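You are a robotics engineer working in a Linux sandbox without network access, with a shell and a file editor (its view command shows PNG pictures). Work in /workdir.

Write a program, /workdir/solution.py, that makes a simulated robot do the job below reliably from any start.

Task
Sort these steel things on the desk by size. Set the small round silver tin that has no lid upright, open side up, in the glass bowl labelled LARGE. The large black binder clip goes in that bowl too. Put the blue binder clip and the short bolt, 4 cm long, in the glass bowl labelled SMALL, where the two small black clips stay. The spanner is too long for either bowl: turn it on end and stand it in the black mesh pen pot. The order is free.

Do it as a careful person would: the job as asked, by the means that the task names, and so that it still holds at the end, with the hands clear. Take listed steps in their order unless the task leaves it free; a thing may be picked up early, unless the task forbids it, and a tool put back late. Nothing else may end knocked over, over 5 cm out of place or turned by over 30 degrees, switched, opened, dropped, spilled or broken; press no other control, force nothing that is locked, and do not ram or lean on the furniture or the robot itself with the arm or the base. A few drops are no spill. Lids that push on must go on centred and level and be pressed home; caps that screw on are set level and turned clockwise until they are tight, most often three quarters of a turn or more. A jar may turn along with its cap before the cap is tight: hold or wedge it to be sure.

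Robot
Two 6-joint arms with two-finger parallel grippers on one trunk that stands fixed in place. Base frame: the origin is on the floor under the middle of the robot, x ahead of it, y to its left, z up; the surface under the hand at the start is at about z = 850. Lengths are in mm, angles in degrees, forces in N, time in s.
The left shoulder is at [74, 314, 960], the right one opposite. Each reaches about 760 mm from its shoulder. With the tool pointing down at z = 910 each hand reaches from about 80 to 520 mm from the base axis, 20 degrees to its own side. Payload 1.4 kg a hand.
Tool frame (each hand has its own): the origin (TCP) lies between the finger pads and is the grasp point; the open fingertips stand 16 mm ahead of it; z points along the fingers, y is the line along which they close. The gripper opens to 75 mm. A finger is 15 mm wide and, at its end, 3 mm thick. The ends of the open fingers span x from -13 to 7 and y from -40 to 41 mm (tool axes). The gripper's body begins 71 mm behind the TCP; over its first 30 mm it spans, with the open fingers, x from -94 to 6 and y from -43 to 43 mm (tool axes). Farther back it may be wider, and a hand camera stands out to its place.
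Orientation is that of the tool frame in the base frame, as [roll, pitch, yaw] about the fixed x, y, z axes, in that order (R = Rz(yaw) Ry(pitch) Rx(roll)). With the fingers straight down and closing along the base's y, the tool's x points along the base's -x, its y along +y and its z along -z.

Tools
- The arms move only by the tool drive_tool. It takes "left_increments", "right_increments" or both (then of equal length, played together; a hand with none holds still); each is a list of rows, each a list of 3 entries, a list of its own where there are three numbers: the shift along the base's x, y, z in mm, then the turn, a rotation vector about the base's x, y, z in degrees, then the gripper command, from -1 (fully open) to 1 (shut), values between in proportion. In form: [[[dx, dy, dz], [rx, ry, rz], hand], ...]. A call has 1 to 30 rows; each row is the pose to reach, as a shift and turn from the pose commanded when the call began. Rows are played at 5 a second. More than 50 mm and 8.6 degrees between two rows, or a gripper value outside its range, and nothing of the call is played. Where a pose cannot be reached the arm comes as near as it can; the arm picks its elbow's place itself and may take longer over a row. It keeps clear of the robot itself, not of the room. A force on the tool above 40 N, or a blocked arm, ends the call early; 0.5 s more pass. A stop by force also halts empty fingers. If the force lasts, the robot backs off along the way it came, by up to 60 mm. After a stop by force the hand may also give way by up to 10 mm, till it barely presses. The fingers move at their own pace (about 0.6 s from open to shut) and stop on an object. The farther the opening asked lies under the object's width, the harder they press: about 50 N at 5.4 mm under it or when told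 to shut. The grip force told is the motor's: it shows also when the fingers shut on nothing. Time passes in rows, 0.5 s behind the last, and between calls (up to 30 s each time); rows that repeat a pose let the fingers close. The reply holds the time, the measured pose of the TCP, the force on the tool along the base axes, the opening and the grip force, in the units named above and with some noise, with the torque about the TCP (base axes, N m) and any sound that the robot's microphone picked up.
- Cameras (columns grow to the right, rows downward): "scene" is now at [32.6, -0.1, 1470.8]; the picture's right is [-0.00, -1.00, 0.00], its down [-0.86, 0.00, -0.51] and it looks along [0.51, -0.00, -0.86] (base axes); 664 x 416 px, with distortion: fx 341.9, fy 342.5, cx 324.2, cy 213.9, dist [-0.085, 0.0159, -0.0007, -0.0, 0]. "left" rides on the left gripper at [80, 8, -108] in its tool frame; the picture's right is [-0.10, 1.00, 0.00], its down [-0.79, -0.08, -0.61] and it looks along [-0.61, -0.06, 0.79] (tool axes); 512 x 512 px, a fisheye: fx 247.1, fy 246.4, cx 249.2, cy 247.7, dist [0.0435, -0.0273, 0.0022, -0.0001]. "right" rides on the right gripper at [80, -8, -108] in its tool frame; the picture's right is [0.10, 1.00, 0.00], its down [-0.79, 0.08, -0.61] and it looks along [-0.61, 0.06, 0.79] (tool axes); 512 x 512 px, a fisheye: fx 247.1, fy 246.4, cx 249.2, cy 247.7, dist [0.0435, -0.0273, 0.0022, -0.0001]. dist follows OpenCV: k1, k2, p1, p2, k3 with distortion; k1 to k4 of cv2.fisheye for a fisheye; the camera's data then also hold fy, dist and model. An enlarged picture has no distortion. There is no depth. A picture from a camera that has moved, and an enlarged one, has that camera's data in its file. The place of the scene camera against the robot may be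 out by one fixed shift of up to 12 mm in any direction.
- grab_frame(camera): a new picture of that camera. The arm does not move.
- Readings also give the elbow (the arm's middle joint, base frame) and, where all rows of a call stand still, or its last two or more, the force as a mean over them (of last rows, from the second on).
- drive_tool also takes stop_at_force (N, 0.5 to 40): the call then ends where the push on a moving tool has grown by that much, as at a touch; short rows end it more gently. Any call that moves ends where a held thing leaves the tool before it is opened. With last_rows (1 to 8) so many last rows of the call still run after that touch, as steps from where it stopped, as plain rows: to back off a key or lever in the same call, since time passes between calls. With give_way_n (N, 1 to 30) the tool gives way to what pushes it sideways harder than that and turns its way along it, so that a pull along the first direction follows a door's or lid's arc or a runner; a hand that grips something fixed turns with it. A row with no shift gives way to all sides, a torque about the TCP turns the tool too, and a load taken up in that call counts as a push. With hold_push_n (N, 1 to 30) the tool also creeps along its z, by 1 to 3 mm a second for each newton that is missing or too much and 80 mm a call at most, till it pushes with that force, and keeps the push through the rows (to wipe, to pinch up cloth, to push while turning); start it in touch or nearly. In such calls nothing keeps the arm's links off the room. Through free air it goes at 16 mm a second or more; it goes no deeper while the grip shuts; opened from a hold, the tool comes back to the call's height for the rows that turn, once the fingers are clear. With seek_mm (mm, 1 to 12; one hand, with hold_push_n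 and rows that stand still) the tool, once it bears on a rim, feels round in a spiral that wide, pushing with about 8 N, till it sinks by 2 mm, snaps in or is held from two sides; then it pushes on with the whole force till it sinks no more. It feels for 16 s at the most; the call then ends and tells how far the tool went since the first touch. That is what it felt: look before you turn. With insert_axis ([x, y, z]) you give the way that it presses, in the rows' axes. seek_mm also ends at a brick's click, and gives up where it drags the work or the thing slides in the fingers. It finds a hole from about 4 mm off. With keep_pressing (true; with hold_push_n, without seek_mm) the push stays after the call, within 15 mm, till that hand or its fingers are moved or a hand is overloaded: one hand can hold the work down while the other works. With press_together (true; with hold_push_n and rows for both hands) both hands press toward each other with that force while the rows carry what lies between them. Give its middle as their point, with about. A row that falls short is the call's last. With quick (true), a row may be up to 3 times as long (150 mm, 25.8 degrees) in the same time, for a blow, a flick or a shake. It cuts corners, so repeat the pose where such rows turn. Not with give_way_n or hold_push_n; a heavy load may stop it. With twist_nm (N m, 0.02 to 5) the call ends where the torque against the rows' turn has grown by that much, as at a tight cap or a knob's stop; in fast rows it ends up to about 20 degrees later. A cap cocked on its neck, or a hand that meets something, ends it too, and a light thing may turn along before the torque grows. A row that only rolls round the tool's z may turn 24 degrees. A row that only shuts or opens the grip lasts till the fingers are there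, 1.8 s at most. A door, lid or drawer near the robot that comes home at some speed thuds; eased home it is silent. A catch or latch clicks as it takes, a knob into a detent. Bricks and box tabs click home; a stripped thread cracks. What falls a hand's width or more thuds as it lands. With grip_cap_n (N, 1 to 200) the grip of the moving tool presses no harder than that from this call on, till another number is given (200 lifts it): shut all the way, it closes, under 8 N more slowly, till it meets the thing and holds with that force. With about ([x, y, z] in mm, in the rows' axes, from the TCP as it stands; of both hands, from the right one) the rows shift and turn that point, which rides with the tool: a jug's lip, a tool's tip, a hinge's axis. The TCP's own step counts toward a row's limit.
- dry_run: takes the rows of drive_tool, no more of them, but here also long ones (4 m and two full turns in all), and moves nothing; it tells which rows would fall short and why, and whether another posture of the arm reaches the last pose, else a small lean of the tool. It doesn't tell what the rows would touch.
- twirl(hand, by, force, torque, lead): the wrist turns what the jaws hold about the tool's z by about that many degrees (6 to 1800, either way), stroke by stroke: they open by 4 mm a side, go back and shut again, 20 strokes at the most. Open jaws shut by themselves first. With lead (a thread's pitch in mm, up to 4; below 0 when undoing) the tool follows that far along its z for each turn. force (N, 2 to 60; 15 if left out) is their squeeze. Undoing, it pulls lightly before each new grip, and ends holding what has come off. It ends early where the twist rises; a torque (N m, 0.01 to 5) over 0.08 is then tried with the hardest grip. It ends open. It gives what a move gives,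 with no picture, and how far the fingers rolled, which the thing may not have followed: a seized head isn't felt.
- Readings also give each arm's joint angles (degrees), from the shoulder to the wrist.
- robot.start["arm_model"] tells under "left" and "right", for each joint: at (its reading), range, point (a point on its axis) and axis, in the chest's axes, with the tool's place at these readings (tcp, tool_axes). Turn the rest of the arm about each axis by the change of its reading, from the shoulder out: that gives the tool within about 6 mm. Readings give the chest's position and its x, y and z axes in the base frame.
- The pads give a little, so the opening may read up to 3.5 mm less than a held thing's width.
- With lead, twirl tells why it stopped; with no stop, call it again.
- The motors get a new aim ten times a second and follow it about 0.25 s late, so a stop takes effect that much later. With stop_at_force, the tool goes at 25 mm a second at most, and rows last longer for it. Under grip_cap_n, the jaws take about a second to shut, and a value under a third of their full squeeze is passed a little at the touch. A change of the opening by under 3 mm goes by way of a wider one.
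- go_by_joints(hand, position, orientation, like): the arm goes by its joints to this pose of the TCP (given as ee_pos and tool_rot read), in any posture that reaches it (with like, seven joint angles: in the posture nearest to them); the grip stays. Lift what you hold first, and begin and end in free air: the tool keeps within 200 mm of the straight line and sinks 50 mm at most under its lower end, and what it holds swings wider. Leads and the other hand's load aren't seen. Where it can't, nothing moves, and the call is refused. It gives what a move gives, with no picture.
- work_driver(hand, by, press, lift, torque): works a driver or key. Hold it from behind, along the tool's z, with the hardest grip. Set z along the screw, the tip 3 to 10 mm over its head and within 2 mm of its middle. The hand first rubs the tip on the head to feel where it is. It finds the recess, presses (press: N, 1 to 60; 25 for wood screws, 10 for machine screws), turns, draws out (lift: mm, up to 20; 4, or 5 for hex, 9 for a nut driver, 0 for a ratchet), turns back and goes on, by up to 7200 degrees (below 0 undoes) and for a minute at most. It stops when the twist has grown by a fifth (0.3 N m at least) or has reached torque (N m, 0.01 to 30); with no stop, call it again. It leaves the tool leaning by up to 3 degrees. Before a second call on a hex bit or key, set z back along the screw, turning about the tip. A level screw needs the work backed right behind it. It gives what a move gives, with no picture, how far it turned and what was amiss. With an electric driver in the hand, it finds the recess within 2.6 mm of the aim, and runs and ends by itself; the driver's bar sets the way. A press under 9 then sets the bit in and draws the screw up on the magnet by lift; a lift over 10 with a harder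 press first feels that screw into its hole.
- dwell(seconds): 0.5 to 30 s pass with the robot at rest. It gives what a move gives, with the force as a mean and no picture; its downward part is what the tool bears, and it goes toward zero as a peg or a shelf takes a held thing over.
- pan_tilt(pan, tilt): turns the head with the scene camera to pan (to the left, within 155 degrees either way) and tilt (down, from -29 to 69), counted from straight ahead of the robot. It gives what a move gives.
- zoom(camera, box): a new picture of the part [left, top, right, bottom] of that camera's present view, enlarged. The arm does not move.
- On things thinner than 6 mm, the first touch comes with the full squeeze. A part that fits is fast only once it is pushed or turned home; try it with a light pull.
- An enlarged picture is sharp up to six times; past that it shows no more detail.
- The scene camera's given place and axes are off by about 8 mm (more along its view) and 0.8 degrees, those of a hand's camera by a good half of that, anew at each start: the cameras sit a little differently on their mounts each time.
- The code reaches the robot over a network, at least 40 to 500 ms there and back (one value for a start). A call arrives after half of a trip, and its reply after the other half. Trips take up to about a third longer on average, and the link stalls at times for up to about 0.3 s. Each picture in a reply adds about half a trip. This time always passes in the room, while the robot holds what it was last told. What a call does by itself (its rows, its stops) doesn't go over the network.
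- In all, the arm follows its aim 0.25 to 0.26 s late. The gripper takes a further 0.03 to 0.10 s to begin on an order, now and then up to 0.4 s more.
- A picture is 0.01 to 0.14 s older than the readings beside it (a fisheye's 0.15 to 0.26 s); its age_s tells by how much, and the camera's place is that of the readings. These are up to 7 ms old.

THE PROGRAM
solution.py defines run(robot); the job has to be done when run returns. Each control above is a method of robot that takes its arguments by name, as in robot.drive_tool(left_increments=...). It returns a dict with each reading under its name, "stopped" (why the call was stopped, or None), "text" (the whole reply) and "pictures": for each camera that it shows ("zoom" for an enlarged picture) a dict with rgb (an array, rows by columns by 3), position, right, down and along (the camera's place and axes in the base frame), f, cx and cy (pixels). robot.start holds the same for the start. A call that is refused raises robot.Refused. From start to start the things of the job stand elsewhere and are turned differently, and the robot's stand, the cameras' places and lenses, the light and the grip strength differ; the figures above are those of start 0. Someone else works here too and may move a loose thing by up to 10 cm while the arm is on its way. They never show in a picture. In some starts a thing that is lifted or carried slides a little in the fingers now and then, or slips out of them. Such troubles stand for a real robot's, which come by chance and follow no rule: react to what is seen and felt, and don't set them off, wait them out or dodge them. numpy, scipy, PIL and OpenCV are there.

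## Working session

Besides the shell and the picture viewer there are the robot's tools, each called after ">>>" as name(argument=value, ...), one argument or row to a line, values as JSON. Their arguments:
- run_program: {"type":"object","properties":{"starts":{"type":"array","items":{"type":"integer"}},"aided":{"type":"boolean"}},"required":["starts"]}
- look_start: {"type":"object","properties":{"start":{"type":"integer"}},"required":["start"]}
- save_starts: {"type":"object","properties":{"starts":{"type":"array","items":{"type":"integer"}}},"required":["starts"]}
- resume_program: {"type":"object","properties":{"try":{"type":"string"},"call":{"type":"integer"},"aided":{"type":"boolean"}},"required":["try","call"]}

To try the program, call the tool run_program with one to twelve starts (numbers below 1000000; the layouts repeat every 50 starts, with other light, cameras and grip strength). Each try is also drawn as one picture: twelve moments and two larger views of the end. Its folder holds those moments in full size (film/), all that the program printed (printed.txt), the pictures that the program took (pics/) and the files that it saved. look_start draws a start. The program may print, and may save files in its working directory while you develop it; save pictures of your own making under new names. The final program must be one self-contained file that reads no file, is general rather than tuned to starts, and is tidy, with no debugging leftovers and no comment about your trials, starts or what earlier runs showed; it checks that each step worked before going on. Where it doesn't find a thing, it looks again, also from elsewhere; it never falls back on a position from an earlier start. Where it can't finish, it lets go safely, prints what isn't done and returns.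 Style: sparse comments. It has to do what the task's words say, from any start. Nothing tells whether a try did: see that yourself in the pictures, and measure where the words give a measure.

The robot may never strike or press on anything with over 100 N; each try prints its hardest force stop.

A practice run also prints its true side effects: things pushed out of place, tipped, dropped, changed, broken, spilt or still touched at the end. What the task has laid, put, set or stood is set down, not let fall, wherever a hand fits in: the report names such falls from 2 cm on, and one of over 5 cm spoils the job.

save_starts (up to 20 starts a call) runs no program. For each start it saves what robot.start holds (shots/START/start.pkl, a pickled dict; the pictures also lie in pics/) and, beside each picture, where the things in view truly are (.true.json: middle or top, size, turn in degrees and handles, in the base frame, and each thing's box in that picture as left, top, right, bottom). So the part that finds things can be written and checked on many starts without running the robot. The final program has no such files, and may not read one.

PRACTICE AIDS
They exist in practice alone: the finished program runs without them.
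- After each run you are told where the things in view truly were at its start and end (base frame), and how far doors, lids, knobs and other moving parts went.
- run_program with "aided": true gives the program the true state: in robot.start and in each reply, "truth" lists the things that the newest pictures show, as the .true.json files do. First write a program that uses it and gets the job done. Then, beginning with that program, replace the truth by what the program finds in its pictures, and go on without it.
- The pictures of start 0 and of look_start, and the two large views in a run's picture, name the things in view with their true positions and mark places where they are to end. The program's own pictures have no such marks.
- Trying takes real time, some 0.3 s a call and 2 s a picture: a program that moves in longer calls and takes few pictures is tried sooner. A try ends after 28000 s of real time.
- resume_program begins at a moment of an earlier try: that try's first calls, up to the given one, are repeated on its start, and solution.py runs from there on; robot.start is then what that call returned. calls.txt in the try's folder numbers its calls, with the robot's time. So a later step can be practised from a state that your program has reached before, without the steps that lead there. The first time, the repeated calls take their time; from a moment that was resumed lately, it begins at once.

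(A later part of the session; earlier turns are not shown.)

View /workdir/v/a1.png

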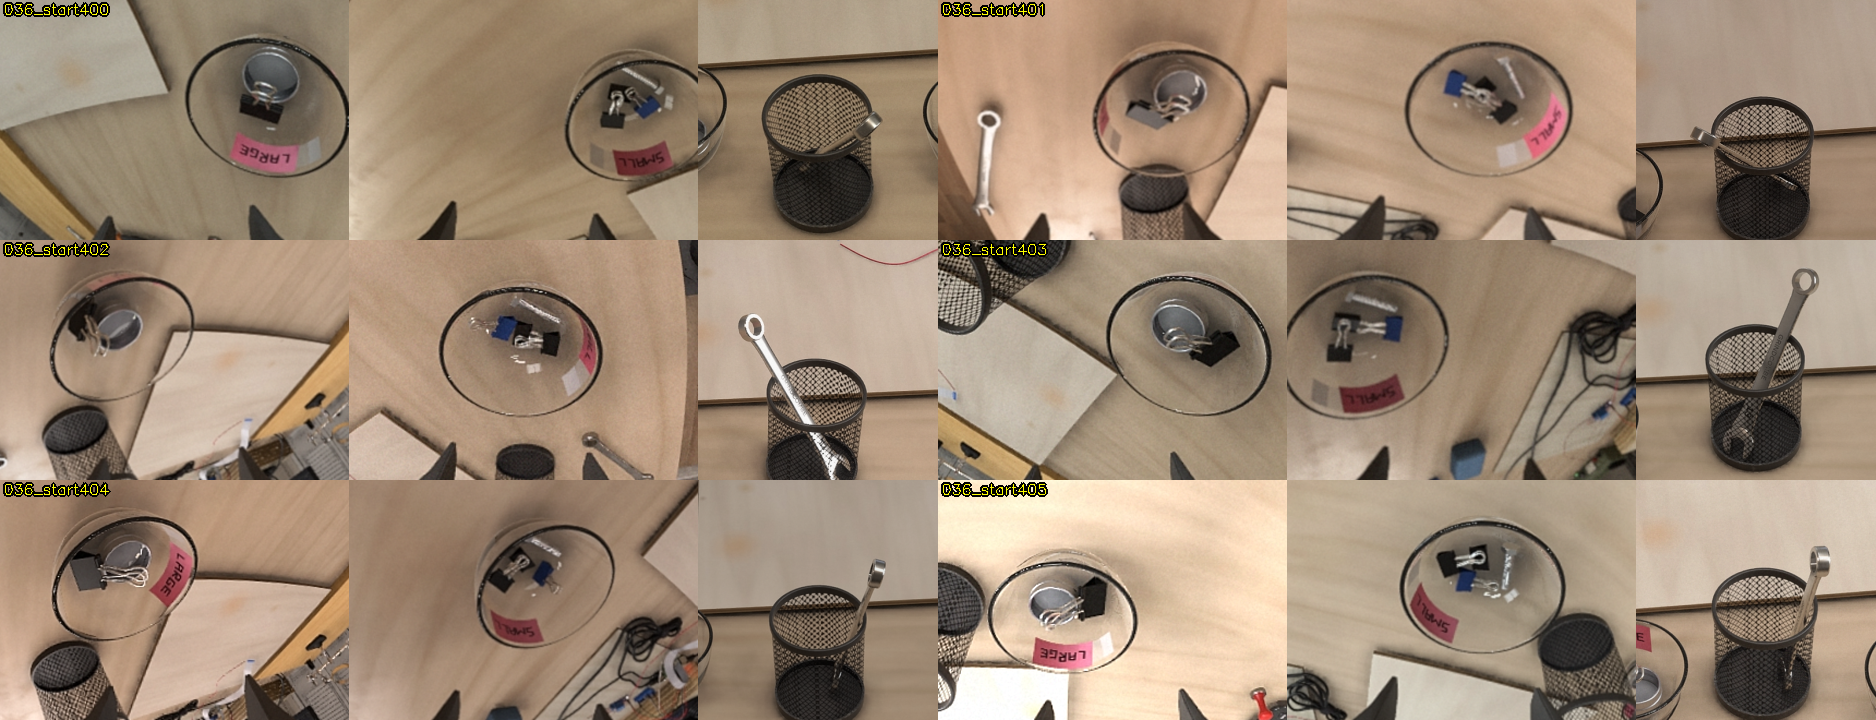

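View /workdir/v/a2.png

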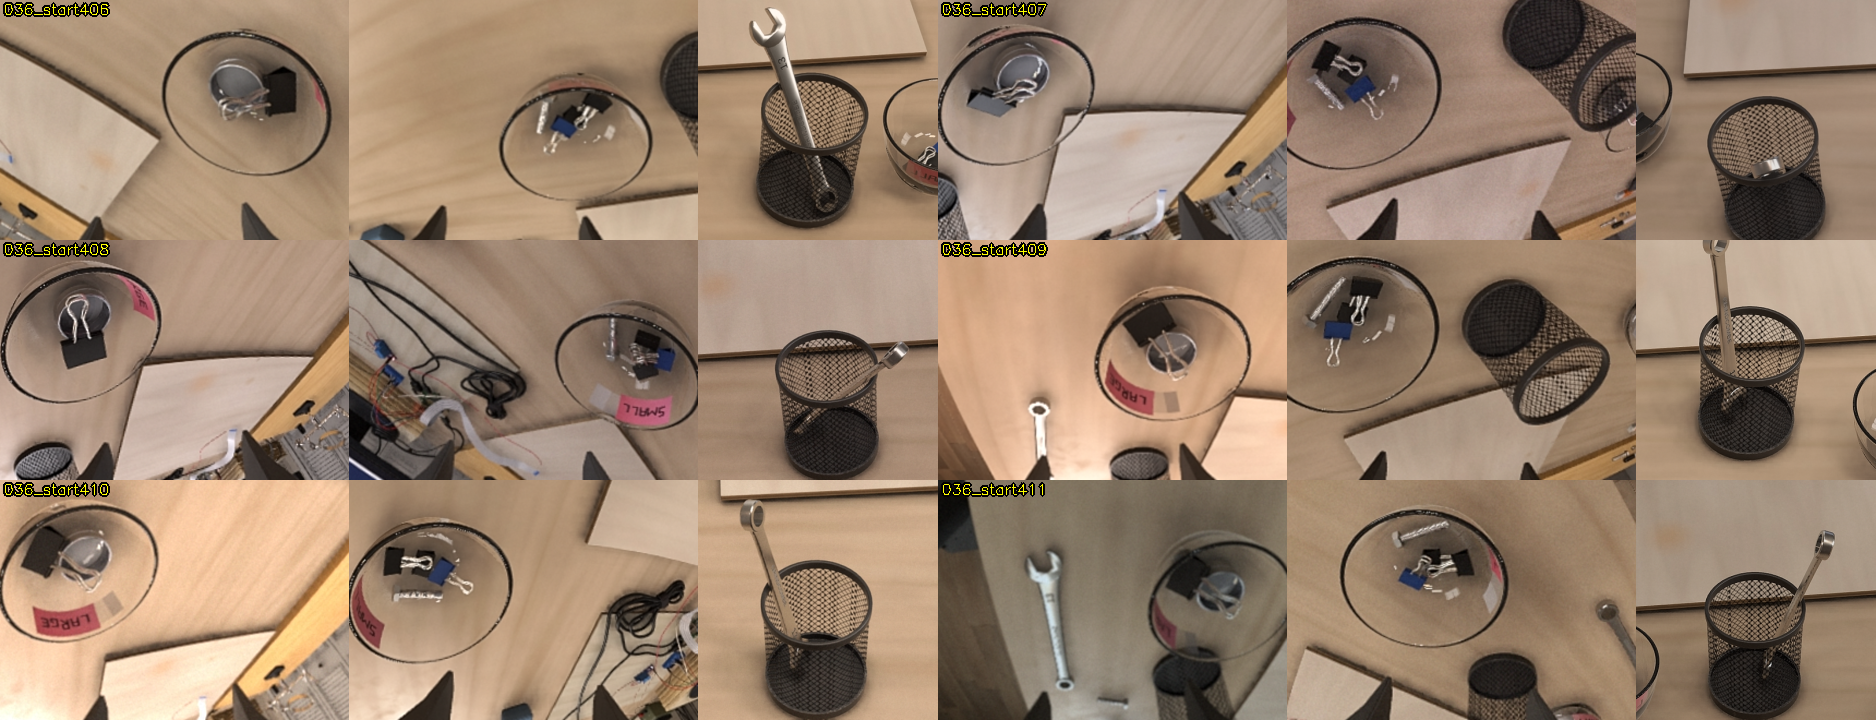

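>>> run_program(
  starts=[412,413,414,415,416,417,418,419,420,421,422,423],
)

```text
start 412: the program ran to its end; ended at 542 s after 362 calls; force stops 0; side effects: none; picture: runs/037_start412/film.png
truly, at the start (base frame, mm): silver disc tin middle [444.0, 324.0, 859.0], turned 157.0 degrees; LARGE bowl top [576.0, 231.0, 856.0], turned 14.0 degrees; large binder clip middle [451.0, 229.0, 857.0], turned -146.0 degrees; glass bowl middle [576.0, 231.0, 878.0], turned 14.0 degrees; blue binder clip middle [561.0, -345.0, 854.0], turned -45.0 degrees; glass bowl middle [659.0, -263.0, 878.0], turned 125.0 degrees; small bolt middle [497.0, -256.0, 856.0], turned -166.0 degrees; spanner middle [418.0, 40.0, 854.0], turned 92.0 degrees; pen pot middle [515.0, 23.0, 899.0], turned 71.0 degrees; blue binder clip jaw middle [561.0, -345.0, 856.0], turned to -0.0 degrees (shut 0.0, open 38.0); large binder clip jaw middle [452.0, 228.0, 860.0], turned to -0.0 degrees (shut 0.0, open 38.0); foam screen wiper middle [730.0, -470.0, 865.0]; large binder clip lever middle [467.0, 205.0, 857.0], turned to -0.0 degrees (shut 0.0, open 160.0); usb stick middle [700.0, -550.0, 854.0], turned -65.0 degrees; pick-up magnet middle [690.0, 420.0, 872.0], turned -90.0 degrees; cell tester middle [719.0, 725.0, 862.0], turned -90.0 degrees
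truly, at the end (base frame, mm): silver disc tin middle [581.0, 221.0, 865.0], turned 70.0 degrees; LARGE bowl top [576.0, 231.0, 856.0], turned 14.0 degrees; glass bowl middle [576.0, 231.0, 878.0], turned 14.0 degrees; glass bowl middle [660.0, -263.0, 878.0], turned 125.0 degrees; small bolt middle [663.0, -279.0, 860.0], turned -169.0 degrees; spanner middle [503.0, 9.0, 927.0], turned 36.0 degrees; pen pot middle [515.0, 23.0, 899.0], turned 71.0 degrees; large binder clip jaw middle [577.0, 252.0, 871.0], turned to -0.0 degrees (shut 0.0, open 38.0); usb stick middle [700.0, -550.0, 854.0], turned -65.0 degrees
truly, parts that move: blue binder clip jaw turns from 0 (shut) to 38 (open) degrees: -0 at the start, -0 to -0 on the way, -0 at the end; large binder clip jaw turns from 0 (shut) to 38 (open) degrees: -0 at the start, -0 to -0 on the way, -0 at the end; large binder clip lever turns from 0 (shut) to 160 (open) degrees: -0 at the start, -0 to -0 on the way, -0 at the end; large binder clip lever turns from 0 (shut) to 160 (open) degrees: -0 at the start, -0 to -0 on the way, -0 at the end; large binder clip lever turns from 0 (shut) to 160 (open) degrees: -0 at the start, -0 to -0 on the way, -0 at the end; blue binder clip lever turns from 0 (shut) to 160 (open) degrees: -0 at the start, -0 to -0 on the way, -0 at the end; blue binder clip lever turns from 0 (shut) to 160 (open) degrees: -0 at the start, -0 to -0 on the way, -0 at the end; kitchen scale tare button slides from 0 (shut) to 2 (open) mm: -0 at the start, -0 to -0 on the way, -0 at the end

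start 413: the program ran to its end; ended at 582 s after 393 calls; force stops 0; side effects: none; picture: runs/037_start413/film.png
truly, at the start (base frame, mm): silver disc tin middle [439.0, 463.0, 859.0], turned 169.0 degrees; LARGE bowl top [536.0, 186.0, 856.0], turned 172.0 degrees; large binder clip middle [539.0, 275.0, 857.0], turned -90.0 degrees; glass bowl middle [536.0, 186.0, 878.0], turned 172.0 degrees; blue binder clip middle [453.0, -194.0, 854.0], turned 45.0 degrees; glass bowl middle [543.0, -58.0, 878.0], turned 66.0 degrees; small bolt middle [408.0, -175.0, 856.0], turned 96.0 degrees; spanner middle [400.0, 92.0, 854.0], turned -82.0 degrees; pen pot middle [539.0, 70.0, 899.0], turned -174.0 degrees; blue binder clip jaw middle [453.0, -194.0, 856.0], turned to -0.0 degrees (shut 0.0, open 38.0); blue binder clip lever middle [441.0, -182.0, 855.0], turned to -0.0 degrees (shut 0.0, open 160.0); blue binder clip lever middle [441.0, -182.0, 852.0], turned to -0.0 degrees (shut 0.0, open 160.0); small binder clip jaw middle [546.0, -54.0, 862.0], turned to -0.0 degrees (shut 0.0, open 38.0); foam screen wiper middle [680.0, -420.0, 865.0]; pick-up magnet middle [640.0, 470.0, 872.0], turned -90.0 degrees; large binder clip jaw middle [540.0, 275.0, 860.0], turned to -0.0 degrees (shut 0.0, open 38.0)
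truly, at the end (base frame, mm): silver disc tin middle [541.0, 196.0, 865.0], turned -156.0 degrees; LARGE bowl top [536.0, 186.0, 856.0], turned 172.0 degrees; large binder clip middle [525.0, 167.0, 867.0], turned -30.0 degrees; glass bowl middle [536.0, 186.0, 878.0], turned 172.0 degrees; blue binder clip middle [569.0, -72.0, 870.0], turned 64.0 degrees; glass bowl middle [543.0, -58.0, 878.0], turned 66.0 degrees; small bolt middle [541.0, -73.0, 862.0], turned -13.0 degrees; spanner middle [549.0, 55.0, 927.0], turned -69.0 degrees; pen pot middle [539.0, 70.0, 899.0], turned -174.0 degrees; pick-up magnet middle [640.0, 470.0, 872.0], turned -90.0 degrees; usb stick middle [650.0, -500.0, 854.0], turned -65.0 degrees; large binder clip lever middle [536.0, 185.0, 886.0], turned to -0.0 degrees (shut 0.0, open 160.0); large binder clip lever middle [537.0, 188.0, 882.0], turned to 0.0 degrees (shut 0.0, open 160.0); large binder clip jaw middle [524.0, 165.0, 871.0], turned to -0.0 degrees (shut 0.0, open 38.0); foam screen wiper middle [680.0, -420.0, 865.0]
truly, parts that move: blue binder clip jaw turns from 0 (shut) to 38 (open) degrees: -0 at the start, -0 to -0 on the way, -0 at the end; blue binder clip lever turns from 0 (shut) to 160 (open) degrees: -0 at the start, -0 to -0 on the way, -0 at the end; blue binder clip lever turns from 0 (shut) to 160 (open) degrees: -0 at the start, -0 to -0 on the way, -0 at the end; small binder clip jaw turns from 0 (shut) to 38 (open) degrees: -0 at the start, -0 to -0 on the way, -0 at the end; large binder clip jaw turns from 0 (shut) to 38 (open) degrees: -0 at the start, -0 to -0 on the way, -0 at the end; large binder clip lever turns from 0 (shut) to 160 (open) degrees: -0 at the start, -0 to -0 on the way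, -0 at the end; small binder clip jaw turns from 0 (shut) to 38 (open) degrees: -0 at the start, -0 to -0 on the way, -0 at the end; small binder clip lever turns from 0 (shut) to 160 (open) degrees: -0 at the start, -0 to -0 on the way, -0 at the end
Looking again: the tin is not where it was.

start 414: the program ran to its end; ended at 500 s after 369 calls; force stops 0; side effects: none; picture: runs/037_start414/film.png
truly, at the start (base frame, mm): silver disc tin middle [462.0, 339.0, 859.0], turned -136.0 degrees; LARGE bowl top [515.0, 112.0, 856.0], turned 71.0 degrees; large binder clip middle [426.0, 266.0, 857.0], turned 39.0 degrees; glass bowl middle [515.0, 112.0, 878.0], turned 71.0 degrees; blue binder clip middle [488.0, -349.0, 854.0], turned -91.0 degrees; glass bowl middle [591.0, -309.0, 878.0], turned 56.0 degrees; small bolt middle [415.0, -193.0, 856.0], turned -51.0 degrees; spanner middle [413.0, -35.0, 854.0], turned -26.0 degrees; pen pot middle [566.0, -61.0, 899.0], turned 97.0 degrees; blue binder clip jaw middle [488.0, -349.0, 856.0], turned to -0.0 degrees (shut 0.0, open 38.0); small binder clip jaw middle [595.0, -305.0, 862.0], turned to -0.0 degrees (shut 0.0, open 38.0); large binder clip lever middle [408.0, 288.0, 857.0], turned to -0.0 degrees (shut 0.0, open 160.0); large binder clip lever middle [408.0, 287.0, 852.0], turned to -0.0 degrees (shut 0.0, open 160.0); large binder clip jaw middle [425.0, 266.0, 860.0], turned to -0.0 degrees (shut 0.0, open 38.0); kitchen scale tare button middle [664.0, 445.0, 869.0], slid to -0.0 (shut 0.0, open 2.0); pick-up magnet middle [640.0, 370.0, 872.0], turned -90.0 degrees
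truly, at the end (base frame, mm): silver disc tin middle [525.0, 105.0, 865.0], turned -77.0 degrees; LARGE bowl top [515.0, 112.0, 856.0], turned 71.0 degrees; large binder clip middle [495.0, 121.0, 867.0], turned -114.0 degrees; glass bowl middle [515.0, 112.0, 878.0], turned 71.0 degrees; blue binder clip middle [597.0, -333.0, 861.0], turned 8.0 degrees; glass bowl middle [591.0, -309.0, 878.0], turned 56.0 degrees; small bolt middle [604.0, -305.0, 861.0], turned -86.0 degrees; spanner middle [564.0, -133.0, 927.0], turned 67.0 degrees; pen pot middle [559.0, -150.0, 899.0], turned 95.0 degrees; blue binder clip jaw middle [597.0, -333.0, 863.0], turned to -0.0 degrees (shut 0.0, open 38.0); blue binder clip lever middle [595.0, -317.0, 867.0], turned to -0.0 degrees (shut 0.0, open 160.0); blue binder clip lever middle [595.0, -316.0, 864.0], turned to 0.0 degrees (shut 0.0, open 160.0); small binder clip jaw middle [590.0, -305.0, 862.0], turned to -0.0 degrees (shut 0.0, open 38.0); small binder clip lever middle [590.0, -299.0, 867.0], turned to -0.0 degrees (shut 0.0, open 160.0); small binder clip middle [590.0, -306.0, 860.0], turned 33.0 degrees; small binder clip lever middle [590.0, -300.0, 864.0], turned to -0.0 degrees (shut 0.0, open 160.0)
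truly, parts that move: blue binder clip jaw turns from 0 (shut) to 38 (open) degrees: -0 at the start, -0 to -0 on the way, -0 at the end; small binder clip jaw turns from 0 (shut) to 38 (open) degrees: -0 at the start, -0 to -0 on the way, -0 at the end; large binder clip lever turns from 0 (shut) to 160 (open) degrees: -0 at the start, -0 to -0 on the way, -0 at the end; large binder clip lever turns from 0 (shut) to 160 (open) degrees: -0 at the start, -0 to -0 on the way, -0 at the end; large binder clip jaw turns from 0 (shut) to 38 (open) degrees: -0 at the start, -0 to -0 on the way, -0 at the end; kitchen scale tare button slides from 0 (shut) to 2 (open) mm: -0 at the start, -0 to -0 on the way, -0 at the end; blue binder clip lever turns from 0 (shut) to 160 (open) degrees: -0 at the start, -0 to -0 on the way, -0 at the end; blue binder clip lever turns from 0 (shut) to 160 (open) degrees: -0 at the start, -0 to -0 on the way, -0 at the end

start 415: the program ran to its end; ended at 488 s after 363 calls; force stops 0; side effects: none; picture: runs/037_start415/film.png
truly, at the start (base frame, mm): silver disc tin middle [448.0, 326.0, 859.0], turned -93.0 degrees; LARGE bowl top [567.0, 166.0, 856.0], turned 167.0 degrees; large binder clip middle [497.0, 259.0, 857.0], turned -101.0 degrees; glass bowl middle [567.0, 166.0, 878.0], turned 167.0 degrees; blue binder clip middle [541.0, -338.0, 854.0], turned 174.0 degrees; glass bowl middle [615.0, -236.0, 878.0], turned -170.0 degrees; small bolt middle [508.0, -271.0, 856.0], turned -12.0 degrees; spanner middle [482.0, -26.0, 854.0], turned 105.0 degrees; pen pot middle [619.0, -72.0, 899.0], turned -170.0 degrees; large binder clip jaw middle [498.0, 259.0, 860.0], turned to -0.0 degrees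 (shut 0.0, open 38.0); large binder clip lever middle [525.0, 254.0, 857.0], turned to -0.0 degrees (shut 0.0, open 160.0); large binder clip lever middle [524.0, 254.0, 852.0], turned to -0.0 degrees (shut 0.0, open 160.0); blue binder clip jaw middle [541.0, -338.0, 856.0], turned to -0.0 degrees (shut 0.0, open 38.0); pick-up magnet middle [690.0, 420.0, 872.0], turned -90.0 degrees; kitchen scale tare button middle [714.0, 495.0, 869.0], slid to -0.0 (shut 0.0, open 2.0); foam screen wiper middle [730.0, -470.0, 865.0]
truly, at the end (base frame, mm): silver disc tin middle [578.0, 165.0, 865.0], turned -144.0 degrees; LARGE bowl top [566.0, 164.0, 856.0], turned 169.0 degrees; large binder clip middle [549.0, 156.0, 867.0], turned -86.0 degrees; glass bowl middle [566.0, 164.0, 878.0], turned 169.0 degrees; blue binder clip middle [645.0, -233.0, 863.0], turned -84.0 degrees; glass bowl middle [617.0, -236.0, 878.0], turned -170.0 degrees; small bolt middle [619.0, -216.0, 861.0], turned -6.0 degrees; spanner middle [639.0, -48.0, 939.0], turned -128.0 degrees; pen pot middle [619.0, -72.0, 899.0], turned -170.0 degrees; small binder clip jaw middle [607.0, -258.0, 867.0], turned to -0.0 degrees (shut 0.0, open 38.0)
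truly, parts that move: large binder clip jaw turns from 0 (shut) to 38 (open) degrees: -0 at the start, -0 to -0 on the way, -0 at the end; large binder clip lever turns from 0 (shut) to 160 (open) degrees: -0 at the start, -0 to -0 on the way, -0 at the end; large binder clip lever turns from 0 (shut) to 160 (open) degrees: -0 at the start, -0 to -0 on the way, -0 at the end; blue binder clip jaw turns from 0 (shut) to 38 (open) degrees: -0 at the start, -0 to -0 on the way, -0 at the end; kitchen scale tare button slides from 0 (shut) to 2 (open) mm: -0 at the start, -0 to -0 on the way, -0 at the end; blue binder clip lever turns from 0 (shut) to 160 (open) degrees: -0 at the start, -0 to -0 on the way, -0 at the end; blue binder clip lever turns from 0 (shut) to 160 (open) degrees: -0 at the start, -0 to -0 on the way, -0 at the end; small binder clip jaw turns from 0 (shut) to 38 (open) degrees: -0 at the start, -0 to -0 on the way, -0 at the end

start 416: the program ran to its end; ended at 650 s after 361 calls; force stops 0; side effects: none; picture: runs/037_start416/film.png
truly, at the start (base frame, mm): silver disc tin middle [608.0, 290.0, 859.0], turned -171.0 degrees; LARGE bowl top [520.0, 106.0, 856.0], turned -107.0 degrees; large binder clip middle [367.0, 80.0, 857.0], turned -162.0 degrees; glass bowl middle [520.0, 106.0, 878.0], turned -107.0 degrees; blue binder clip middle [542.0, -380.0, 854.0], turned -125.0 degrees; glass bowl middle [528.0, -260.0, 878.0], turned -47.0 degrees; small bolt middle [367.0, -99.0, 856.0], turned -31.0 degrees; spanner middle [463.0, -68.0, 854.0], turned -110.0 degrees; pen pot middle [580.0, -86.0, 899.0], turned -99.0 degrees; small binder clip jaw middle [531.0, -264.0, 862.0], turned to -0.0 degrees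 (shut 0.0, open 38.0); small binder clip jaw middle [552.0, -257.0, 867.0], turned to -0.0 degrees (shut 0.0, open 38.0); large binder clip jaw middle [367.0, 79.0, 860.0], turned to -0.0 degrees (shut 0.0, open 38.0); large binder clip lever middle [376.0, 52.0, 857.0], turned to -0.0 degrees (shut 0.0, open 160.0); pick-up magnet middle [640.0, 370.0, 872.0], turned -90.0 degrees; large binder clip lever middle [376.0, 53.0, 852.0], turned to -0.0 degrees (shut 0.0, open 160.0); foam screen wiper middle [680.0, -520.0, 865.0]
truly, at the end (base frame, mm): silver disc tin middle [524.0, 96.0, 865.0], turned 129.0 degrees; LARGE bowl top [520.0, 107.0, 856.0], turned -109.0 degrees; large binder clip middle [519.0, 125.0, 867.0], turned -176.0 degrees; glass bowl middle [520.0, 107.0, 878.0], turned -109.0 degrees; glass bowl middle [527.0, -263.0, 878.0], turned -45.0 degrees; small bolt middle [512.0, -277.0, 862.0], turned -50.0 degrees; spanner middle [598.0, -60.0, 939.0], turned -117.0 degrees; pen pot middle [580.0, -86.0, 899.0], turned -99.0 degrees; small binder clip jaw middle [551.0, -258.0, 867.0], turned to -0.0 degrees (shut 0.0, open 38.0); pick-up magnet middle [640.0, 370.0, 872.0], turned -90.0 degrees; kitchen scale tare button middle [664.0, 445.0, 869.0], slid to -0.0 (shut 0.0, open 2.0); usb stick middle [650.0, -600.0, 854.0], turned -65.0 degrees; foam screen wiper middle [680.0, -520.0, 865.0]; cell tester middle [669.0, 675.0, 862.0], turned -90.0 degrees; cell tester test button middle [690.0, 644.0, 876.0], slid to -0.0 (shut 0.0, open 5.0)
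truly, parts that move: small binder clip jaw turns from 0 (shut) to 38 (open) degrees: -0 at the start, -0 to -0 on the way, -0 at the end; small binder clip jaw turns from 0 (shut) to 38 (open) degrees: -0 at the start, -0 to -0 on the way, -0 at the end; large binder clip jaw turns from 0 (shut) to 38 (open) degrees: -0 at the start, -0 to -0 on the way, -0 at the end; large binder clip lever turns from 0 (shut) to 160 (open) degrees: -0 at the start, -0 to -0 on the way, -0 at the end; large binder clip lever turns from 0 (shut) to 160 (open) degrees: -0 at the start, -0 to -0 on the way, -0 at the end; cell tester spring contact slides from 0 (shut) to 1 (open) mm: -0 at the start, -0 to -0 on the way, -0 at the end; small binder clip jaw turns from 0 (shut) to 38 (open) degrees: -0 at the start, -0 to -0 on the way, -0 at the end; kitchen scale tare button slides from 0 (shut) to 2 (open) mm: -0 at the start, -0 to -0 on the way, -0 at the end

start 417: the program ran to its end; ended at 677 s after 384 calls; force stops 0; side effects: none; picture: runs/037_start417/film.png
truly, at the start (base frame, mm): silver disc tin middle [438.0, 386.0, 859.0], turned -82.0 degrees; LARGE bowl top [573.0, 293.0, 856.0], turned 39.0 degrees; large binder clip middle [414.0, 274.0, 857.0], turned 178.0 degrees; glass bowl middle [573.0, 293.0, 878.0], turned 39.0 degrees; blue binder clip middle [449.0, -302.0, 854.0], turned -177.0 degrees; glass bowl middle [606.0, -268.0, 878.0], turned 116.0 degrees; small bolt middle [591.0, -166.0, 856.0], turned -165.0 degrees; spanner middle [501.0, -43.0, 854.0], turned 92.0 degrees; pen pot middle [606.0, -21.0, 899.0], turned 63.0 degrees; blue binder clip jaw middle [449.0, -302.0, 856.0], turned to -0.0 degrees (shut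 0.0, open 38.0); blue binder clip lever middle [450.0, -319.0, 855.0], turned to -0.0 degrees (shut 0.0, open 160.0); blue binder clip lever middle [450.0, -319.0, 852.0], turned to -0.0 degrees (shut 0.0, open 160.0); large binder clip jaw middle [414.0, 273.0, 860.0], turned to -0.0 degrees (shut 0.0, open 38.0); large binder clip lever middle [413.0, 246.0, 857.0], turned to -0.0 degrees (shut 0.0, open 160.0); large binder clip lever middle [413.0, 246.0, 852.0], turned to -0.0 degrees (shut 0.0, open 160.0); foam screen wiper middle [730.0, -470.0, 865.0]
truly, at the end (base frame, mm): silver disc tin middle [584.0, 291.0, 865.0], turned -53.0 degrees; LARGE bowl top [572.0, 294.0, 856.0], turned 39.0 degrees; large binder clip middle [559.0, 307.0, 868.0], turned -112.0 degrees; glass bowl middle [572.0, 294.0, 878.0], turned 39.0 degrees; glass bowl middle [606.0, -269.0, 878.0], turned 116.0 degrees; spanner middle [620.0, 7.0, 939.0], turned -111.0 degrees; pen pot middle [606.0, -21.0, 899.0], turned 63.0 degrees; large binder clip jaw middle [557.0, 308.0, 871.0], turned to -0.0 degrees (shut 0.0, open 38.0); large binder clip lever middle [577.0, 299.0, 888.0], turned to -0.0 degrees (shut 0.0, open 160.0); large binder clip lever middle [581.0, 298.0, 884.0], turned to 0.0 degrees (shut 0.0, open 160.0)
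truly, parts that move: blue binder clip jaw turns from 0 (shut) to 38 (open) degrees: -0 at the start, -0 to -0 on the way, -0 at the end; blue binder clip lever turns from 0 (shut) to 160 (open) degrees: -0 at the start, -0 to -0 on the way, -0 at the end; blue binder clip lever turns from 0 (shut) to 160 (open) degrees: -0 at the start, -0 to -0 on the way, -0 at the end; large binder clip jaw turns from 0 (shut) to 38 (open) degrees: -0 at the start, -0 to -0 on the way, -0 at the end; large binder clip lever turns from 0 (shut) to 160 (open) degrees: -0 at the start, -0 to -0 on the way, -0 at the end; large binder clip lever turns from 0 (shut) to 160 (open) degrees: -0 at the start, -0 to -0 on the way, -0 at the end; small binder clip lever turns from 0 (shut) to 160 (open) degrees: -0 at the start, -0 to -0 on the way, -0 at the end; large binder clip lever turns from 0 (shut) to 160 (open) degrees: -0 at the start, -0 to -0 on the way, -0 at the end

start 418: the program ran to its end; ended at 698 s after 392 calls; force stops 0; side effects: none; picture: runs/037_start418/film.png
truly, at the start (base frame, mm): silver disc tin middle [587.0, 377.0, 859.0], turned 124.0 degrees; LARGE bowl top [619.0, 156.0, 856.0], turned -17.0 degrees; large binder clip middle [547.0, 251.0, 857.0], turned 151.0 degrees; glass bowl middle [619.0, 156.0, 878.0], turned -17.0 degrees; glass bowl middle [584.0, -174.0, 878.0], turned 110.0 degrees; small bolt middle [556.0, -275.0, 856.0], turned -34.0 degrees; spanner middle [487.0, 43.0, 854.0], turned 71.0 degrees; pen pot middle [623.0, -3.0, 899.0], turned -1.0 degrees; blue binder clip lever middle [483.0, -348.0, 855.0], turned to -0.0 degrees (shut 0.0, open 160.0); blue binder clip jaw middle [499.0, -351.0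, 856.0], turned to -0.0 degrees (shut 0.0, open 38.0); small binder clip jaw middle [583.0, -169.0, 862.0], turned to -0.0 degrees (shut 0.0, open 38.0); large binder clip jaw middle [547.0, 250.0, 860.0], turned to -0.0 degrees (shut 0.0, open 38.0); large binder clip lever middle [533.0, 226.0, 857.0], turned to -0.0 degrees (shut 0.0, open 160.0); large binder clip lever middle [534.0, 227.0, 852.0], turned to -0.0 degrees (shut 0.0, open 160.0); foam screen wiper middle [780.0, -470.0, 865.0]; usb stick middle [750.0, -550.0, 854.0], turned -65.0 degrees
truly, at the end (base frame, mm): silver disc tin middle [629.0, 148.0, 865.0], turned 118.0 degrees; LARGE bowl top [619.0, 156.0, 856.0], turned -18.0 degrees; large binder clip middle [604.0, 164.0, 867.0], turned -124.0 degrees; glass bowl middle [619.0, 156.0, 878.0], turned -18.0 degrees; glass bowl middle [590.0, -174.0, 878.0], turned 105.0 degrees; small bolt middle [602.0, -158.0, 862.0], turned -35.0 degrees; spanner middle [630.0, -19.0, 927.0], turned -65.0 degrees; pen pot middle [623.0, -3.0, 899.0], turned -1.0 degrees
truly, parts that move: blue binder clip lever turns from 0 (shut) to 160 (open) degrees: -0 at the start, -0 to -0 on the way, -0 at the end; blue binder clip jaw turns from 0 (shut) to 38 (open) degrees: -0 at the start, -0 to -0 on the way, -0 at the end; small binder clip jaw turns from 0 (shut) to 38 (open) degrees: -0 at the start, -0 to -0 on the way, -0 at the end; large binder clip jaw turns from 0 (shut) to 38 (open) degrees: -0 at the start, -0 to -0 on the way, -0 at the end; large binder clip lever turns from 0 (shut) to 160 (open) degrees: -0 at the start, -0 to -0 on the way, -0 at the end; large binder clip lever turns from 0 (shut) to 160 (open) degrees: -0 at the start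, -0 to -0 on the way, -0 at the end; blue binder clip lever turns from 0 (shut) to 160 (open) degrees: -0 at the start, -0 to -0 on the way, -0 at the end; blue binder clip lever turns from 0 (shut) to 160 (open) degrees: -0 at the start, -0 to -0 on the way, -0 at the end
Looking again: the bolt is not where it was.

start 419: the program ran to its end; ended at 559 s after 361 calls; force stops 0; side effects: none; picture: runs/037_start419/film.png
truly, at the start (base frame, mm): silver disc tin middle [329.0, 209.0, 859.0], turned -77.0 degrees; LARGE bowl top [543.0, 225.0, 856.0], turned 59.0 degrees; large binder clip middle [403.0, 237.0, 857.0], turned -75.0 degrees; glass bowl middle [543.0, 225.0, 878.0], turned 59.0 degrees; glass bowl middle [514.0, -254.0, 878.0], turned 96.0 degrees; small bolt middle [439.0, -131.0, 856.0], turned 148.0 degrees; spanner middle [340.0, -72.0, 854.0], turned 115.0 degrees; pen pot middle [494.0, -33.0, 899.0], turned 147.0 degrees; large binder clip jaw middle [404.0, 237.0, 860.0], turned to -0.0 degrees (shut 0.0, open 38.0); large binder clip lever middle [430.0, 244.0, 857.0], turned to -0.0 degrees (shut 0.0, open 160.0); large binder clip lever middle [430.0, 244.0, 852.0], turned to -0.0 degrees (shut 0.0, open 160.0); small binder clip jaw middle [514.0, -249.0, 862.0], turned to -0.0 degrees (shut 0.0, open 38.0); foam screen wiper middle [630.0, -520.0, 865.0]; usb stick middle [600.0, -600.0, 854.0], turned -65.0 degrees; kitchen scale middle [700.0, 500.0, 859.0], turned -90.0 degrees; tied cable bundle middle [757.0, -282.0, 861.0], turned -90.0 degrees
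truly, at the end (base frame, mm): silver disc tin middle [550.0, 235.0, 865.0], turned -68.0 degrees; LARGE bowl top [543.0, 225.0, 856.0], turned 59.0 degrees; large binder clip middle [535.0, 209.0, 867.0], turned -26.0 degrees; glass bowl middle [543.0, 225.0, 878.0], turned 59.0 degrees; glass bowl middle [513.0, -256.0, 878.0], turned 97.0 degrees; small bolt middle [503.0, -273.0, 861.0], turned 150.0 degrees; spanner middle [501.0, -17.0, 928.0], turned 82.0 degrees; pen pot middle [494.0, -33.0, 899.0], turned 147.0 degrees; pick-up magnet middle [590.0, 370.0, 872.0], turned -90.0 degrees; kitchen scale tare button middle [614.0, 445.0, 869.0], slid to -0.0 (shut 0.0, open 2.0); usb stick middle [600.0, -600.0, 854.0], turned -65.0 degrees; foam screen wiper middle [630.0, -520.0, 865.0]; small binder clip jaw middle [514.0, -250.0, 862.0], turned to -0.0 degrees (shut 0.0, open 38.0); blue binder clip jaw middle [533.0, -262.0, 864.0], turned to -0.0 degrees (shut 0.0, open 38.0); cell tester test button middle [640.0, 644.0, 876.0], slid to -0.0 (shut 0.0, open 5.0); large binder clip lever middle [544.0, 227.0, 888.0], turned to -0.0 degrees (shut 0.0, open 160.0)
truly, parts that move: large binder clip jaw turns from 0 (shut) to 38 (open) degrees: -0 at the start, -0 to -0 on the way, -0 at the end; large binder clip lever turns from 0 (shut) to 160 (open) degrees: -0 at the start, -0 to -0 on the way, -0 at the end; large binder clip lever turns from 0 (shut) to 160 (open) degrees: -0 at the start, -0 to -0 on the way, 0 at the end; small binder clip jaw turns from 0 (shut) to 38 (open) degrees: -0 at the start, -0 to -0 on the way, -0 at the end; cell tester spring contact slides from 0 (shut) to 1 (open) mm: -0 at the start, -0 to -0 on the way, -0 at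 the end; cell tester test button slides from 0 (shut) to 5 (open) mm: -0 at the start, -0 to -0 on the way, -0 at the end; blue binder clip jaw turns from 0 (shut) to 38 (open) degrees: -0 at the start, -0 to -0 on the way, -0 at the end; kitchen scale tare button slides from 0 (shut) to 2 (open) mm: -0 at the start, -0 to -0 on the way, -0 at the end

start 420: the program ran to its end; ended at 753 s after 480 calls; force stops 0; side effects: none; picture: runs/037_start420/film.png
truly, at the start (base frame, mm): silver disc tin middle [585.0, 296.0, 859.0], turned 144.0 degrees; LARGE bowl top [514.0, 193.0, 856.0], turned -99.0 degrees; large binder clip middle [450.0, 47.0, 857.0], turned 160.0 degrees; glass bowl middle [514.0, 193.0, 878.0], turned -99.0 degrees; blue binder clip middle [584.0, -296.0, 854.0], turned -158.0 degrees; glass bowl middle [536.0, -117.0, 878.0], turned -107.0 degrees; small bolt middle [520.0, -237.0, 856.0], turned 165.0 degrees; spanner middle [381.0, 114.0, 854.0], turned 85.0 degrees; pen pot middle [537.0, 14.0, 899.0], turned 105.0 degrees; blue binder clip jaw middle [584.0, -297.0, 856.0], turned to -0.0 degrees (shut 0.0, open 38.0); small binder clip jaw middle [551.0, -136.0, 867.0], turned to -0.0 degrees (shut 0.0, open 38.0); large binder clip jaw middle [449.0, 46.0, 860.0], turned to -0.0 degrees (shut 0.0, open 38.0); large binder clip lever middle [440.0, 20.0, 857.0], turned to -0.0 degrees (shut 0.0, open 160.0); large binder clip lever middle [440.0, 20.0, 852.0], turned to -0.0 degrees (shut 0.0, open 160.0); kitchen scale tare button middle [664.0, 495.0, 869.0], slid to -0.0 (shut 0.0, open 2.0); foam screen wiper middle [680.0, -470.0, 865.0]
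truly, at the end (base frame, mm): silver disc tin middle [663.0, 339.0, 859.0], turned 144.0 degrees; LARGE bowl top [514.0, 193.0, 856.0], turned -99.0 degrees; large binder clip middle [508.0, 203.0, 862.0], turned -153.0 degrees; glass bowl middle [514.0, 193.0, 878.0], turned -99.0 degrees; glass bowl middle [535.0, -115.0, 878.0], turned -105.0 degrees; spanner middle [518.0, 5.0, 931.0], turned -5.0 degrees; pen pot middle [537.0, 14.0, 899.0], turned 105.0 degrees; pick-up magnet middle [640.0, 420.0, 872.0], turned -90.0 degrees; usb stick middle [650.0, -550.0, 854.0], turned -65.0 degrees; kitchen scale tare button middle [664.0, 495.0, 869.0], slid to -0.0 (shut 0.0, open 2.0); large binder clip jaw middle [508.0, 202.0, 866.0], turned to -0.0 degrees (shut 0.0, open 38.0); foam screen wiper middle [680.0, -470.0, 865.0]; large binder clip lever middle [521.0, 177.0, 863.0], turned to -0.0 degrees (shut 0.0, open 160.0); large binder clip lever middle [521.0, 178.0, 858.0], turned to 0.0 degrees (shut 0.0, open 160.0)
truly, parts that move: blue binder clip jaw turns from 0 (shut) to 38 (open) degrees: -0 at the start, -0 to -0 on the way, -0 at the end; small binder clip jaw turns from 0 (shut) to 38 (open) degrees: -0 at the start, -0 to -0 on the way, -0 at the end; large binder clip jaw turns from 0 (shut) to 38 (open) degrees: -0 at the start, -0 to -0 on the way, -0 at the end; large binder clip lever turns from 0 (shut) to 160 (open) degrees: -0 at the start, -0 to -0 on the way, -0 at the end; large binder clip lever turns from 0 (shut) to 160 (open) degrees: -0 at the start, -0 to -0 on the way, -0 at the end; kitchen scale tare button slides from 0 (shut) to 2 (open) mm: -0 at the start, -0 to -0 on the way, -0 at the end; blue binder clip lever turns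 from 0 (shut) to 160 (open) degrees: -0 at the start, -0 to -0 on the way, -0 at the end; blue binder clip lever turns from 0 (shut) to 160 (open) degrees: -0 at the start, -0 to -0 on the way, -0 at the end
Looking again: the tin is not where it was.
Not done: the tin has not been seen in its place.

start 421: the program ran to its end; ended at 594 s after 386 calls; force stops 0; side effects: none; picture: runs/037_start421/film.png
truly, at the start (base frame, mm): silver disc tin middle [488.0, 225.0, 859.0], turned 43.0 degrees; LARGE bowl top [608.0, 172.0, 856.0], turned 92.0 degrees; large binder clip middle [518.0, 152.0, 857.0], turned 116.0 degrees; glass bowl middle [608.0, 172.0, 878.0], turned 92.0 degrees; blue binder clip middle [479.0, -317.0, 854.0], turned -109.0 degrees; glass bowl middle [595.0, -160.0, 878.0], turned -83.0 degrees; small bolt middle [416.0, -194.0, 856.0], turned 48.0 degrees; spanner middle [417.0, -1.0, 854.0], turned -92.0 degrees; pen pot middle [607.0, 1.0, 899.0], turned -17.0 degrees; blue binder clip jaw middle [480.0, -317.0, 856.0], turned to -0.0 degrees (shut 0.0, open 38.0); blue binder clip lever middle [496.0, -323.0, 855.0], turned to -0.0 degrees (shut 0.0, open 160.0); large binder clip lever middle [492.0, 139.0, 857.0], turned to -0.0 degrees (shut 0.0, open 160.0); large binder clip lever middle [493.0, 139.0, 852.0], turned to -0.0 degrees (shut 0.0, open 160.0); large binder clip jaw middle [517.0, 151.0, 860.0], turned to -0.0 degrees (shut 0.0, open 38.0); small binder clip jaw middle [616.0, -171.0, 867.0], turned to -0.0 degrees (shut 0.0, open 38.0); pick-up magnet middle [690.0, 370.0, 872.0], turned -90.0 degrees
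truly, at the end (base frame, mm): silver disc tin middle [616.0, 181.0, 865.0], turned 158.0 degrees; LARGE bowl top [608.0, 172.0, 856.0], turned 91.0 degrees; large binder clip middle [611.0, 151.0, 868.0], turned 4.0 degrees; glass bowl middle [608.0, 172.0, 878.0], turned 91.0 degrees; blue binder clip middle [595.0, -154.0, 860.0], turned -6.0 degrees; glass bowl middle [594.0, -159.0, 878.0], turned -82.0 degrees; small bolt middle [579.0, -150.0, 862.0], turned 51.0 degrees; spanner middle [617.0, 14.0, 926.0], turned -124.0 degrees; pen pot middle [607.0, 0.0, 899.0], turned -17.0 degrees
truly, parts that move: blue binder clip jaw turns from 0 (shut) to 38 (open) degrees: -0 at the start, -0 to -0 on the way, -0 at the end; blue binder clip lever turns from 0 (shut) to 160 (open) degrees: -0 at the start, -0 to -0 on the way, -0 at the end; large binder clip lever turns from 0 (shut) to 160 (open) degrees: -0 at the start, -0 to -0 on the way, -0 at the end; large binder clip lever turns from 0 (shut) to 160 (open) degrees: -0 at the start, -0 to -0 on the way, -0 at the end; large binder clip jaw turns from 0 (shut) to 38 (open) degrees: -0 at the start, -0 to -0 on the way, -0 at the end; small binder clip jaw turns from 0 (shut) to 38 (open) degrees: -0 at the start, -0 to -0 on the way, -0 at the end; blue binder clip lever turns from 0 (shut) to 160 (open) degrees: -0 at the start, -0 to -0 on the way, -0 at the end; blue binder clip lever turns from 0 (shut) to 160 (open) degrees: -0 at the start, -0 to -0 on the way, -0 at the end

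start 422: the program ran to its end; ended at 529 s after 386 calls; force stops 0; side effects: none; picture: runs/037_start422/film.png
truly, at the start (base frame, mm): silver disc tin middle [456.0, 138.0, 859.0], turned -149.0 degrees; LARGE bowl top [600.0, 120.0, 856.0], turned -90.0 degrees; large binder clip middle [510.0, 273.0, 857.0], turned -56.0 degrees; glass bowl middle [600.0, 120.0, 878.0], turned -90.0 degrees; blue binder clip middle [567.0, -343.0, 854.0], turned -154.0 degrees; glass bowl middle [589.0, -222.0, 878.0], turned 15.0 degrees; small bolt middle [593.0, -104.0, 856.0], turned 146.0 degrees; spanner middle [432.0, 10.0, 854.0], turned -89.0 degrees; pen pot middle [539.0, 11.0, 899.0], turned -89.0 degrees; large binder clip jaw middle [511.0, 274.0, 860.0], turned to -0.0 degrees (shut 0.0, open 38.0); large binder clip lever middle [534.0, 289.0, 857.0], turned to -0.0 degrees (shut 0.0, open 160.0); large binder clip lever middle [534.0, 289.0, 852.0], turned to -0.0 degrees (shut 0.0, open 160.0); small binder clip jaw middle [594.0, -222.0, 862.0], turned to -0.0 degrees (shut 0.0, open 38.0); small binder clip jaw middle [597.0, -199.0, 867.0], turned to -0.0 degrees (shut 0.0, open 38.0); pick-up magnet middle [690.0, 370.0, 872.0], turned -90.0 degrees; kitchen scale tare button middle [714.0, 445.0, 869.0], slid to -0.0 (shut 0.0, open 2.0)
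truly, at the end (base frame, mm): silver disc tin middle [612.0, 120.0, 865.0], turned -173.0 degrees; LARGE bowl top [600.0, 120.0, 856.0], turned -90.0 degrees; large binder clip middle [581.0, 120.0, 867.0], turned -95.0 degrees; glass bowl middle [600.0, 120.0, 878.0], turned -90.0 degrees; glass bowl middle [589.0, -222.0, 878.0], turned 15.0 degrees; small bolt middle [572.0, -218.0, 862.0], turned -122.0 degrees; spanner middle [546.0, 27.0, 926.0], turned -115.0 degrees; pen pot middle [539.0, 11.0, 899.0], turned -89.0 degrees; blue binder clip jaw middle [595.0, -239.0, 864.0], turned to -0.0 degrees (shut 0.0, open 38.0)
truly, parts that move: large binder clip jaw turns from 0 (shut) to 38 (open) degrees: -0 at the start, -0 to -0 on the way, -0 at the end; large binder clip lever turns from 0 (shut) to 160 (open) degrees: -0 at the start, -0 to -0 on the way, -0 at the end; large binder clip lever turns from 0 (shut) to 160 (open) degrees: -0 at the start, -0 to -0 on the way, -0 at the end; small binder clip jaw turns from 0 (shut) to 38 (open) degrees: -0 at the start, -0 to -0 on the way, -0 at the end; small binder clip jaw turns from 0 (shut) to 38 (open) degrees: -0 at the start, -0 to -0 on the way, -0 at the end; kitchen scale tare button slides from 0 (shut) to 2 (open) mm: -0 at the start, -0 to -0 on the way, -0 at the end; small binder clip jaw turns from 0 (shut) to 38 (open) degrees: -0 at the start, -0 to -0 on the way, -0 at the end; blue binder clip jaw turns from 0 (shut) to 38 (open) degrees: -0 at the start, -0 to -0 on the way, -0 at the end

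start 423: the program ran to its end; ended at 494 s after 360 calls; force stops 0; side effects: none; picture: runs/037_start423/film.png
truly, at the start (base frame, mm): silver disc tin middle [457.0, 389.0, 859.0], turned -26.0 degrees; LARGE bowl top [510.0, 263.0, 856.0], turned -79.0 degrees; large binder clip middle [401.0, 228.0, 857.0], turned 38.0 degrees; glass bowl middle [510.0, 263.0, 878.0], turned -79.0 degrees; blue binder clip middle [451.0, -31.0, 854.0], turned -140.0 degrees; glass bowl middle [564.0, -184.0, 878.0], turned -96.0 degrees; small bolt middle [385.0, -153.0, 856.0], turned 6.0 degrees; spanner middle [411.0, 107.0, 854.0], turned -137.0 degrees; pen pot middle [585.0, -37.0, 899.0], turned -90.0 degrees; small binder clip jaw middle [582.0, -200.0, 867.0], turned to -0.0 degrees (shut 0.0, open 38.0); blue binder clip lever middle [462.0, -44.0, 855.0], turned to -0.0 degrees (shut 0.0, open 160.0); blue binder clip lever middle [462.0, -44.0, 852.0], turned to -0.0 degrees (shut 0.0, open 160.0); blue binder clip jaw middle [451.0, -32.0, 856.0], turned to -0.0 degrees (shut 0.0, open 38.0); foam screen wiper middle [680.0, -420.0, 865.0]; usb stick middle [650.0, -500.0, 854.0], turned -65.0 degrees; large binder clip lever middle [383.0, 250.0, 857.0], turned to -0.0 degrees (shut 0.0, open 160.0)
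truly, at the end (base frame, mm): silver disc tin middle [505.0, 274.0, 865.0], turned 121.0 degrees; LARGE bowl top [510.0, 263.0, 856.0], turned -79.0 degrees; glass bowl middle [510.0, 263.0, 878.0], turned -79.0 degrees; glass bowl middle [564.0, -183.0, 878.0], turned -96.0 degrees; spanner middle [553.0, 66.0, 927.0], turned -51.0 degrees; pen pot middle [569.0, 57.0, 899.0], turned -87.0 degrees; large binder clip jaw middle [524.0, 247.0, 871.0], turned to -0.0 degrees (shut 0.0, open 38.0); pick-up magnet middle [640.0, 470.0, 872.0], turned -90.0 degrees; usb stick middle [650.0, -500.0, 854.0], turned -65.0 degrees; kitchen scale tare button middle [664.0, 545.0, 869.0], slid to -0.0 (shut 0.0, open 2.0); foam screen wiper middle [680.0, -420.0, 865.0]
truly, parts that move: small binder clip jaw turns from 0 (shut) to 38 (open) degrees: -0 at the start, -0 to -0 on the way, -0 at the end; blue binder clip lever turns from 0 (shut) to 160 (open) degrees: -0 at the start, -0 to -0 on the way, -0 at the end; blue binder clip lever turns from 0 (shut) to 160 (open) degrees: -0 at the start, -0 to -0 on the way, -0 at the end; blue binder clip jaw turns from 0 (shut) to 38 (open) degrees: -0 at the start, -0 to -0 on the way, -0 at the end; large binder clip lever turns from 0 (shut) to 160 (open) degrees: -0 at the start, -0 to -0 on the way, -0 at the end; large binder clip lever turns from 0 (shut) to 160 (open) degrees: -0 at the start, -0 to -0 on the way, -0 at the end; large binder clip lever turns from 0 (shut) to 160 (open) degrees: -0 at the start, -0 to -0 on the way, -0 at the end; large binder clip jaw turns from 0 (shut) to 38 (open) degrees: -0 at the start, -0 to -0 on the way, -0 at the end
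```

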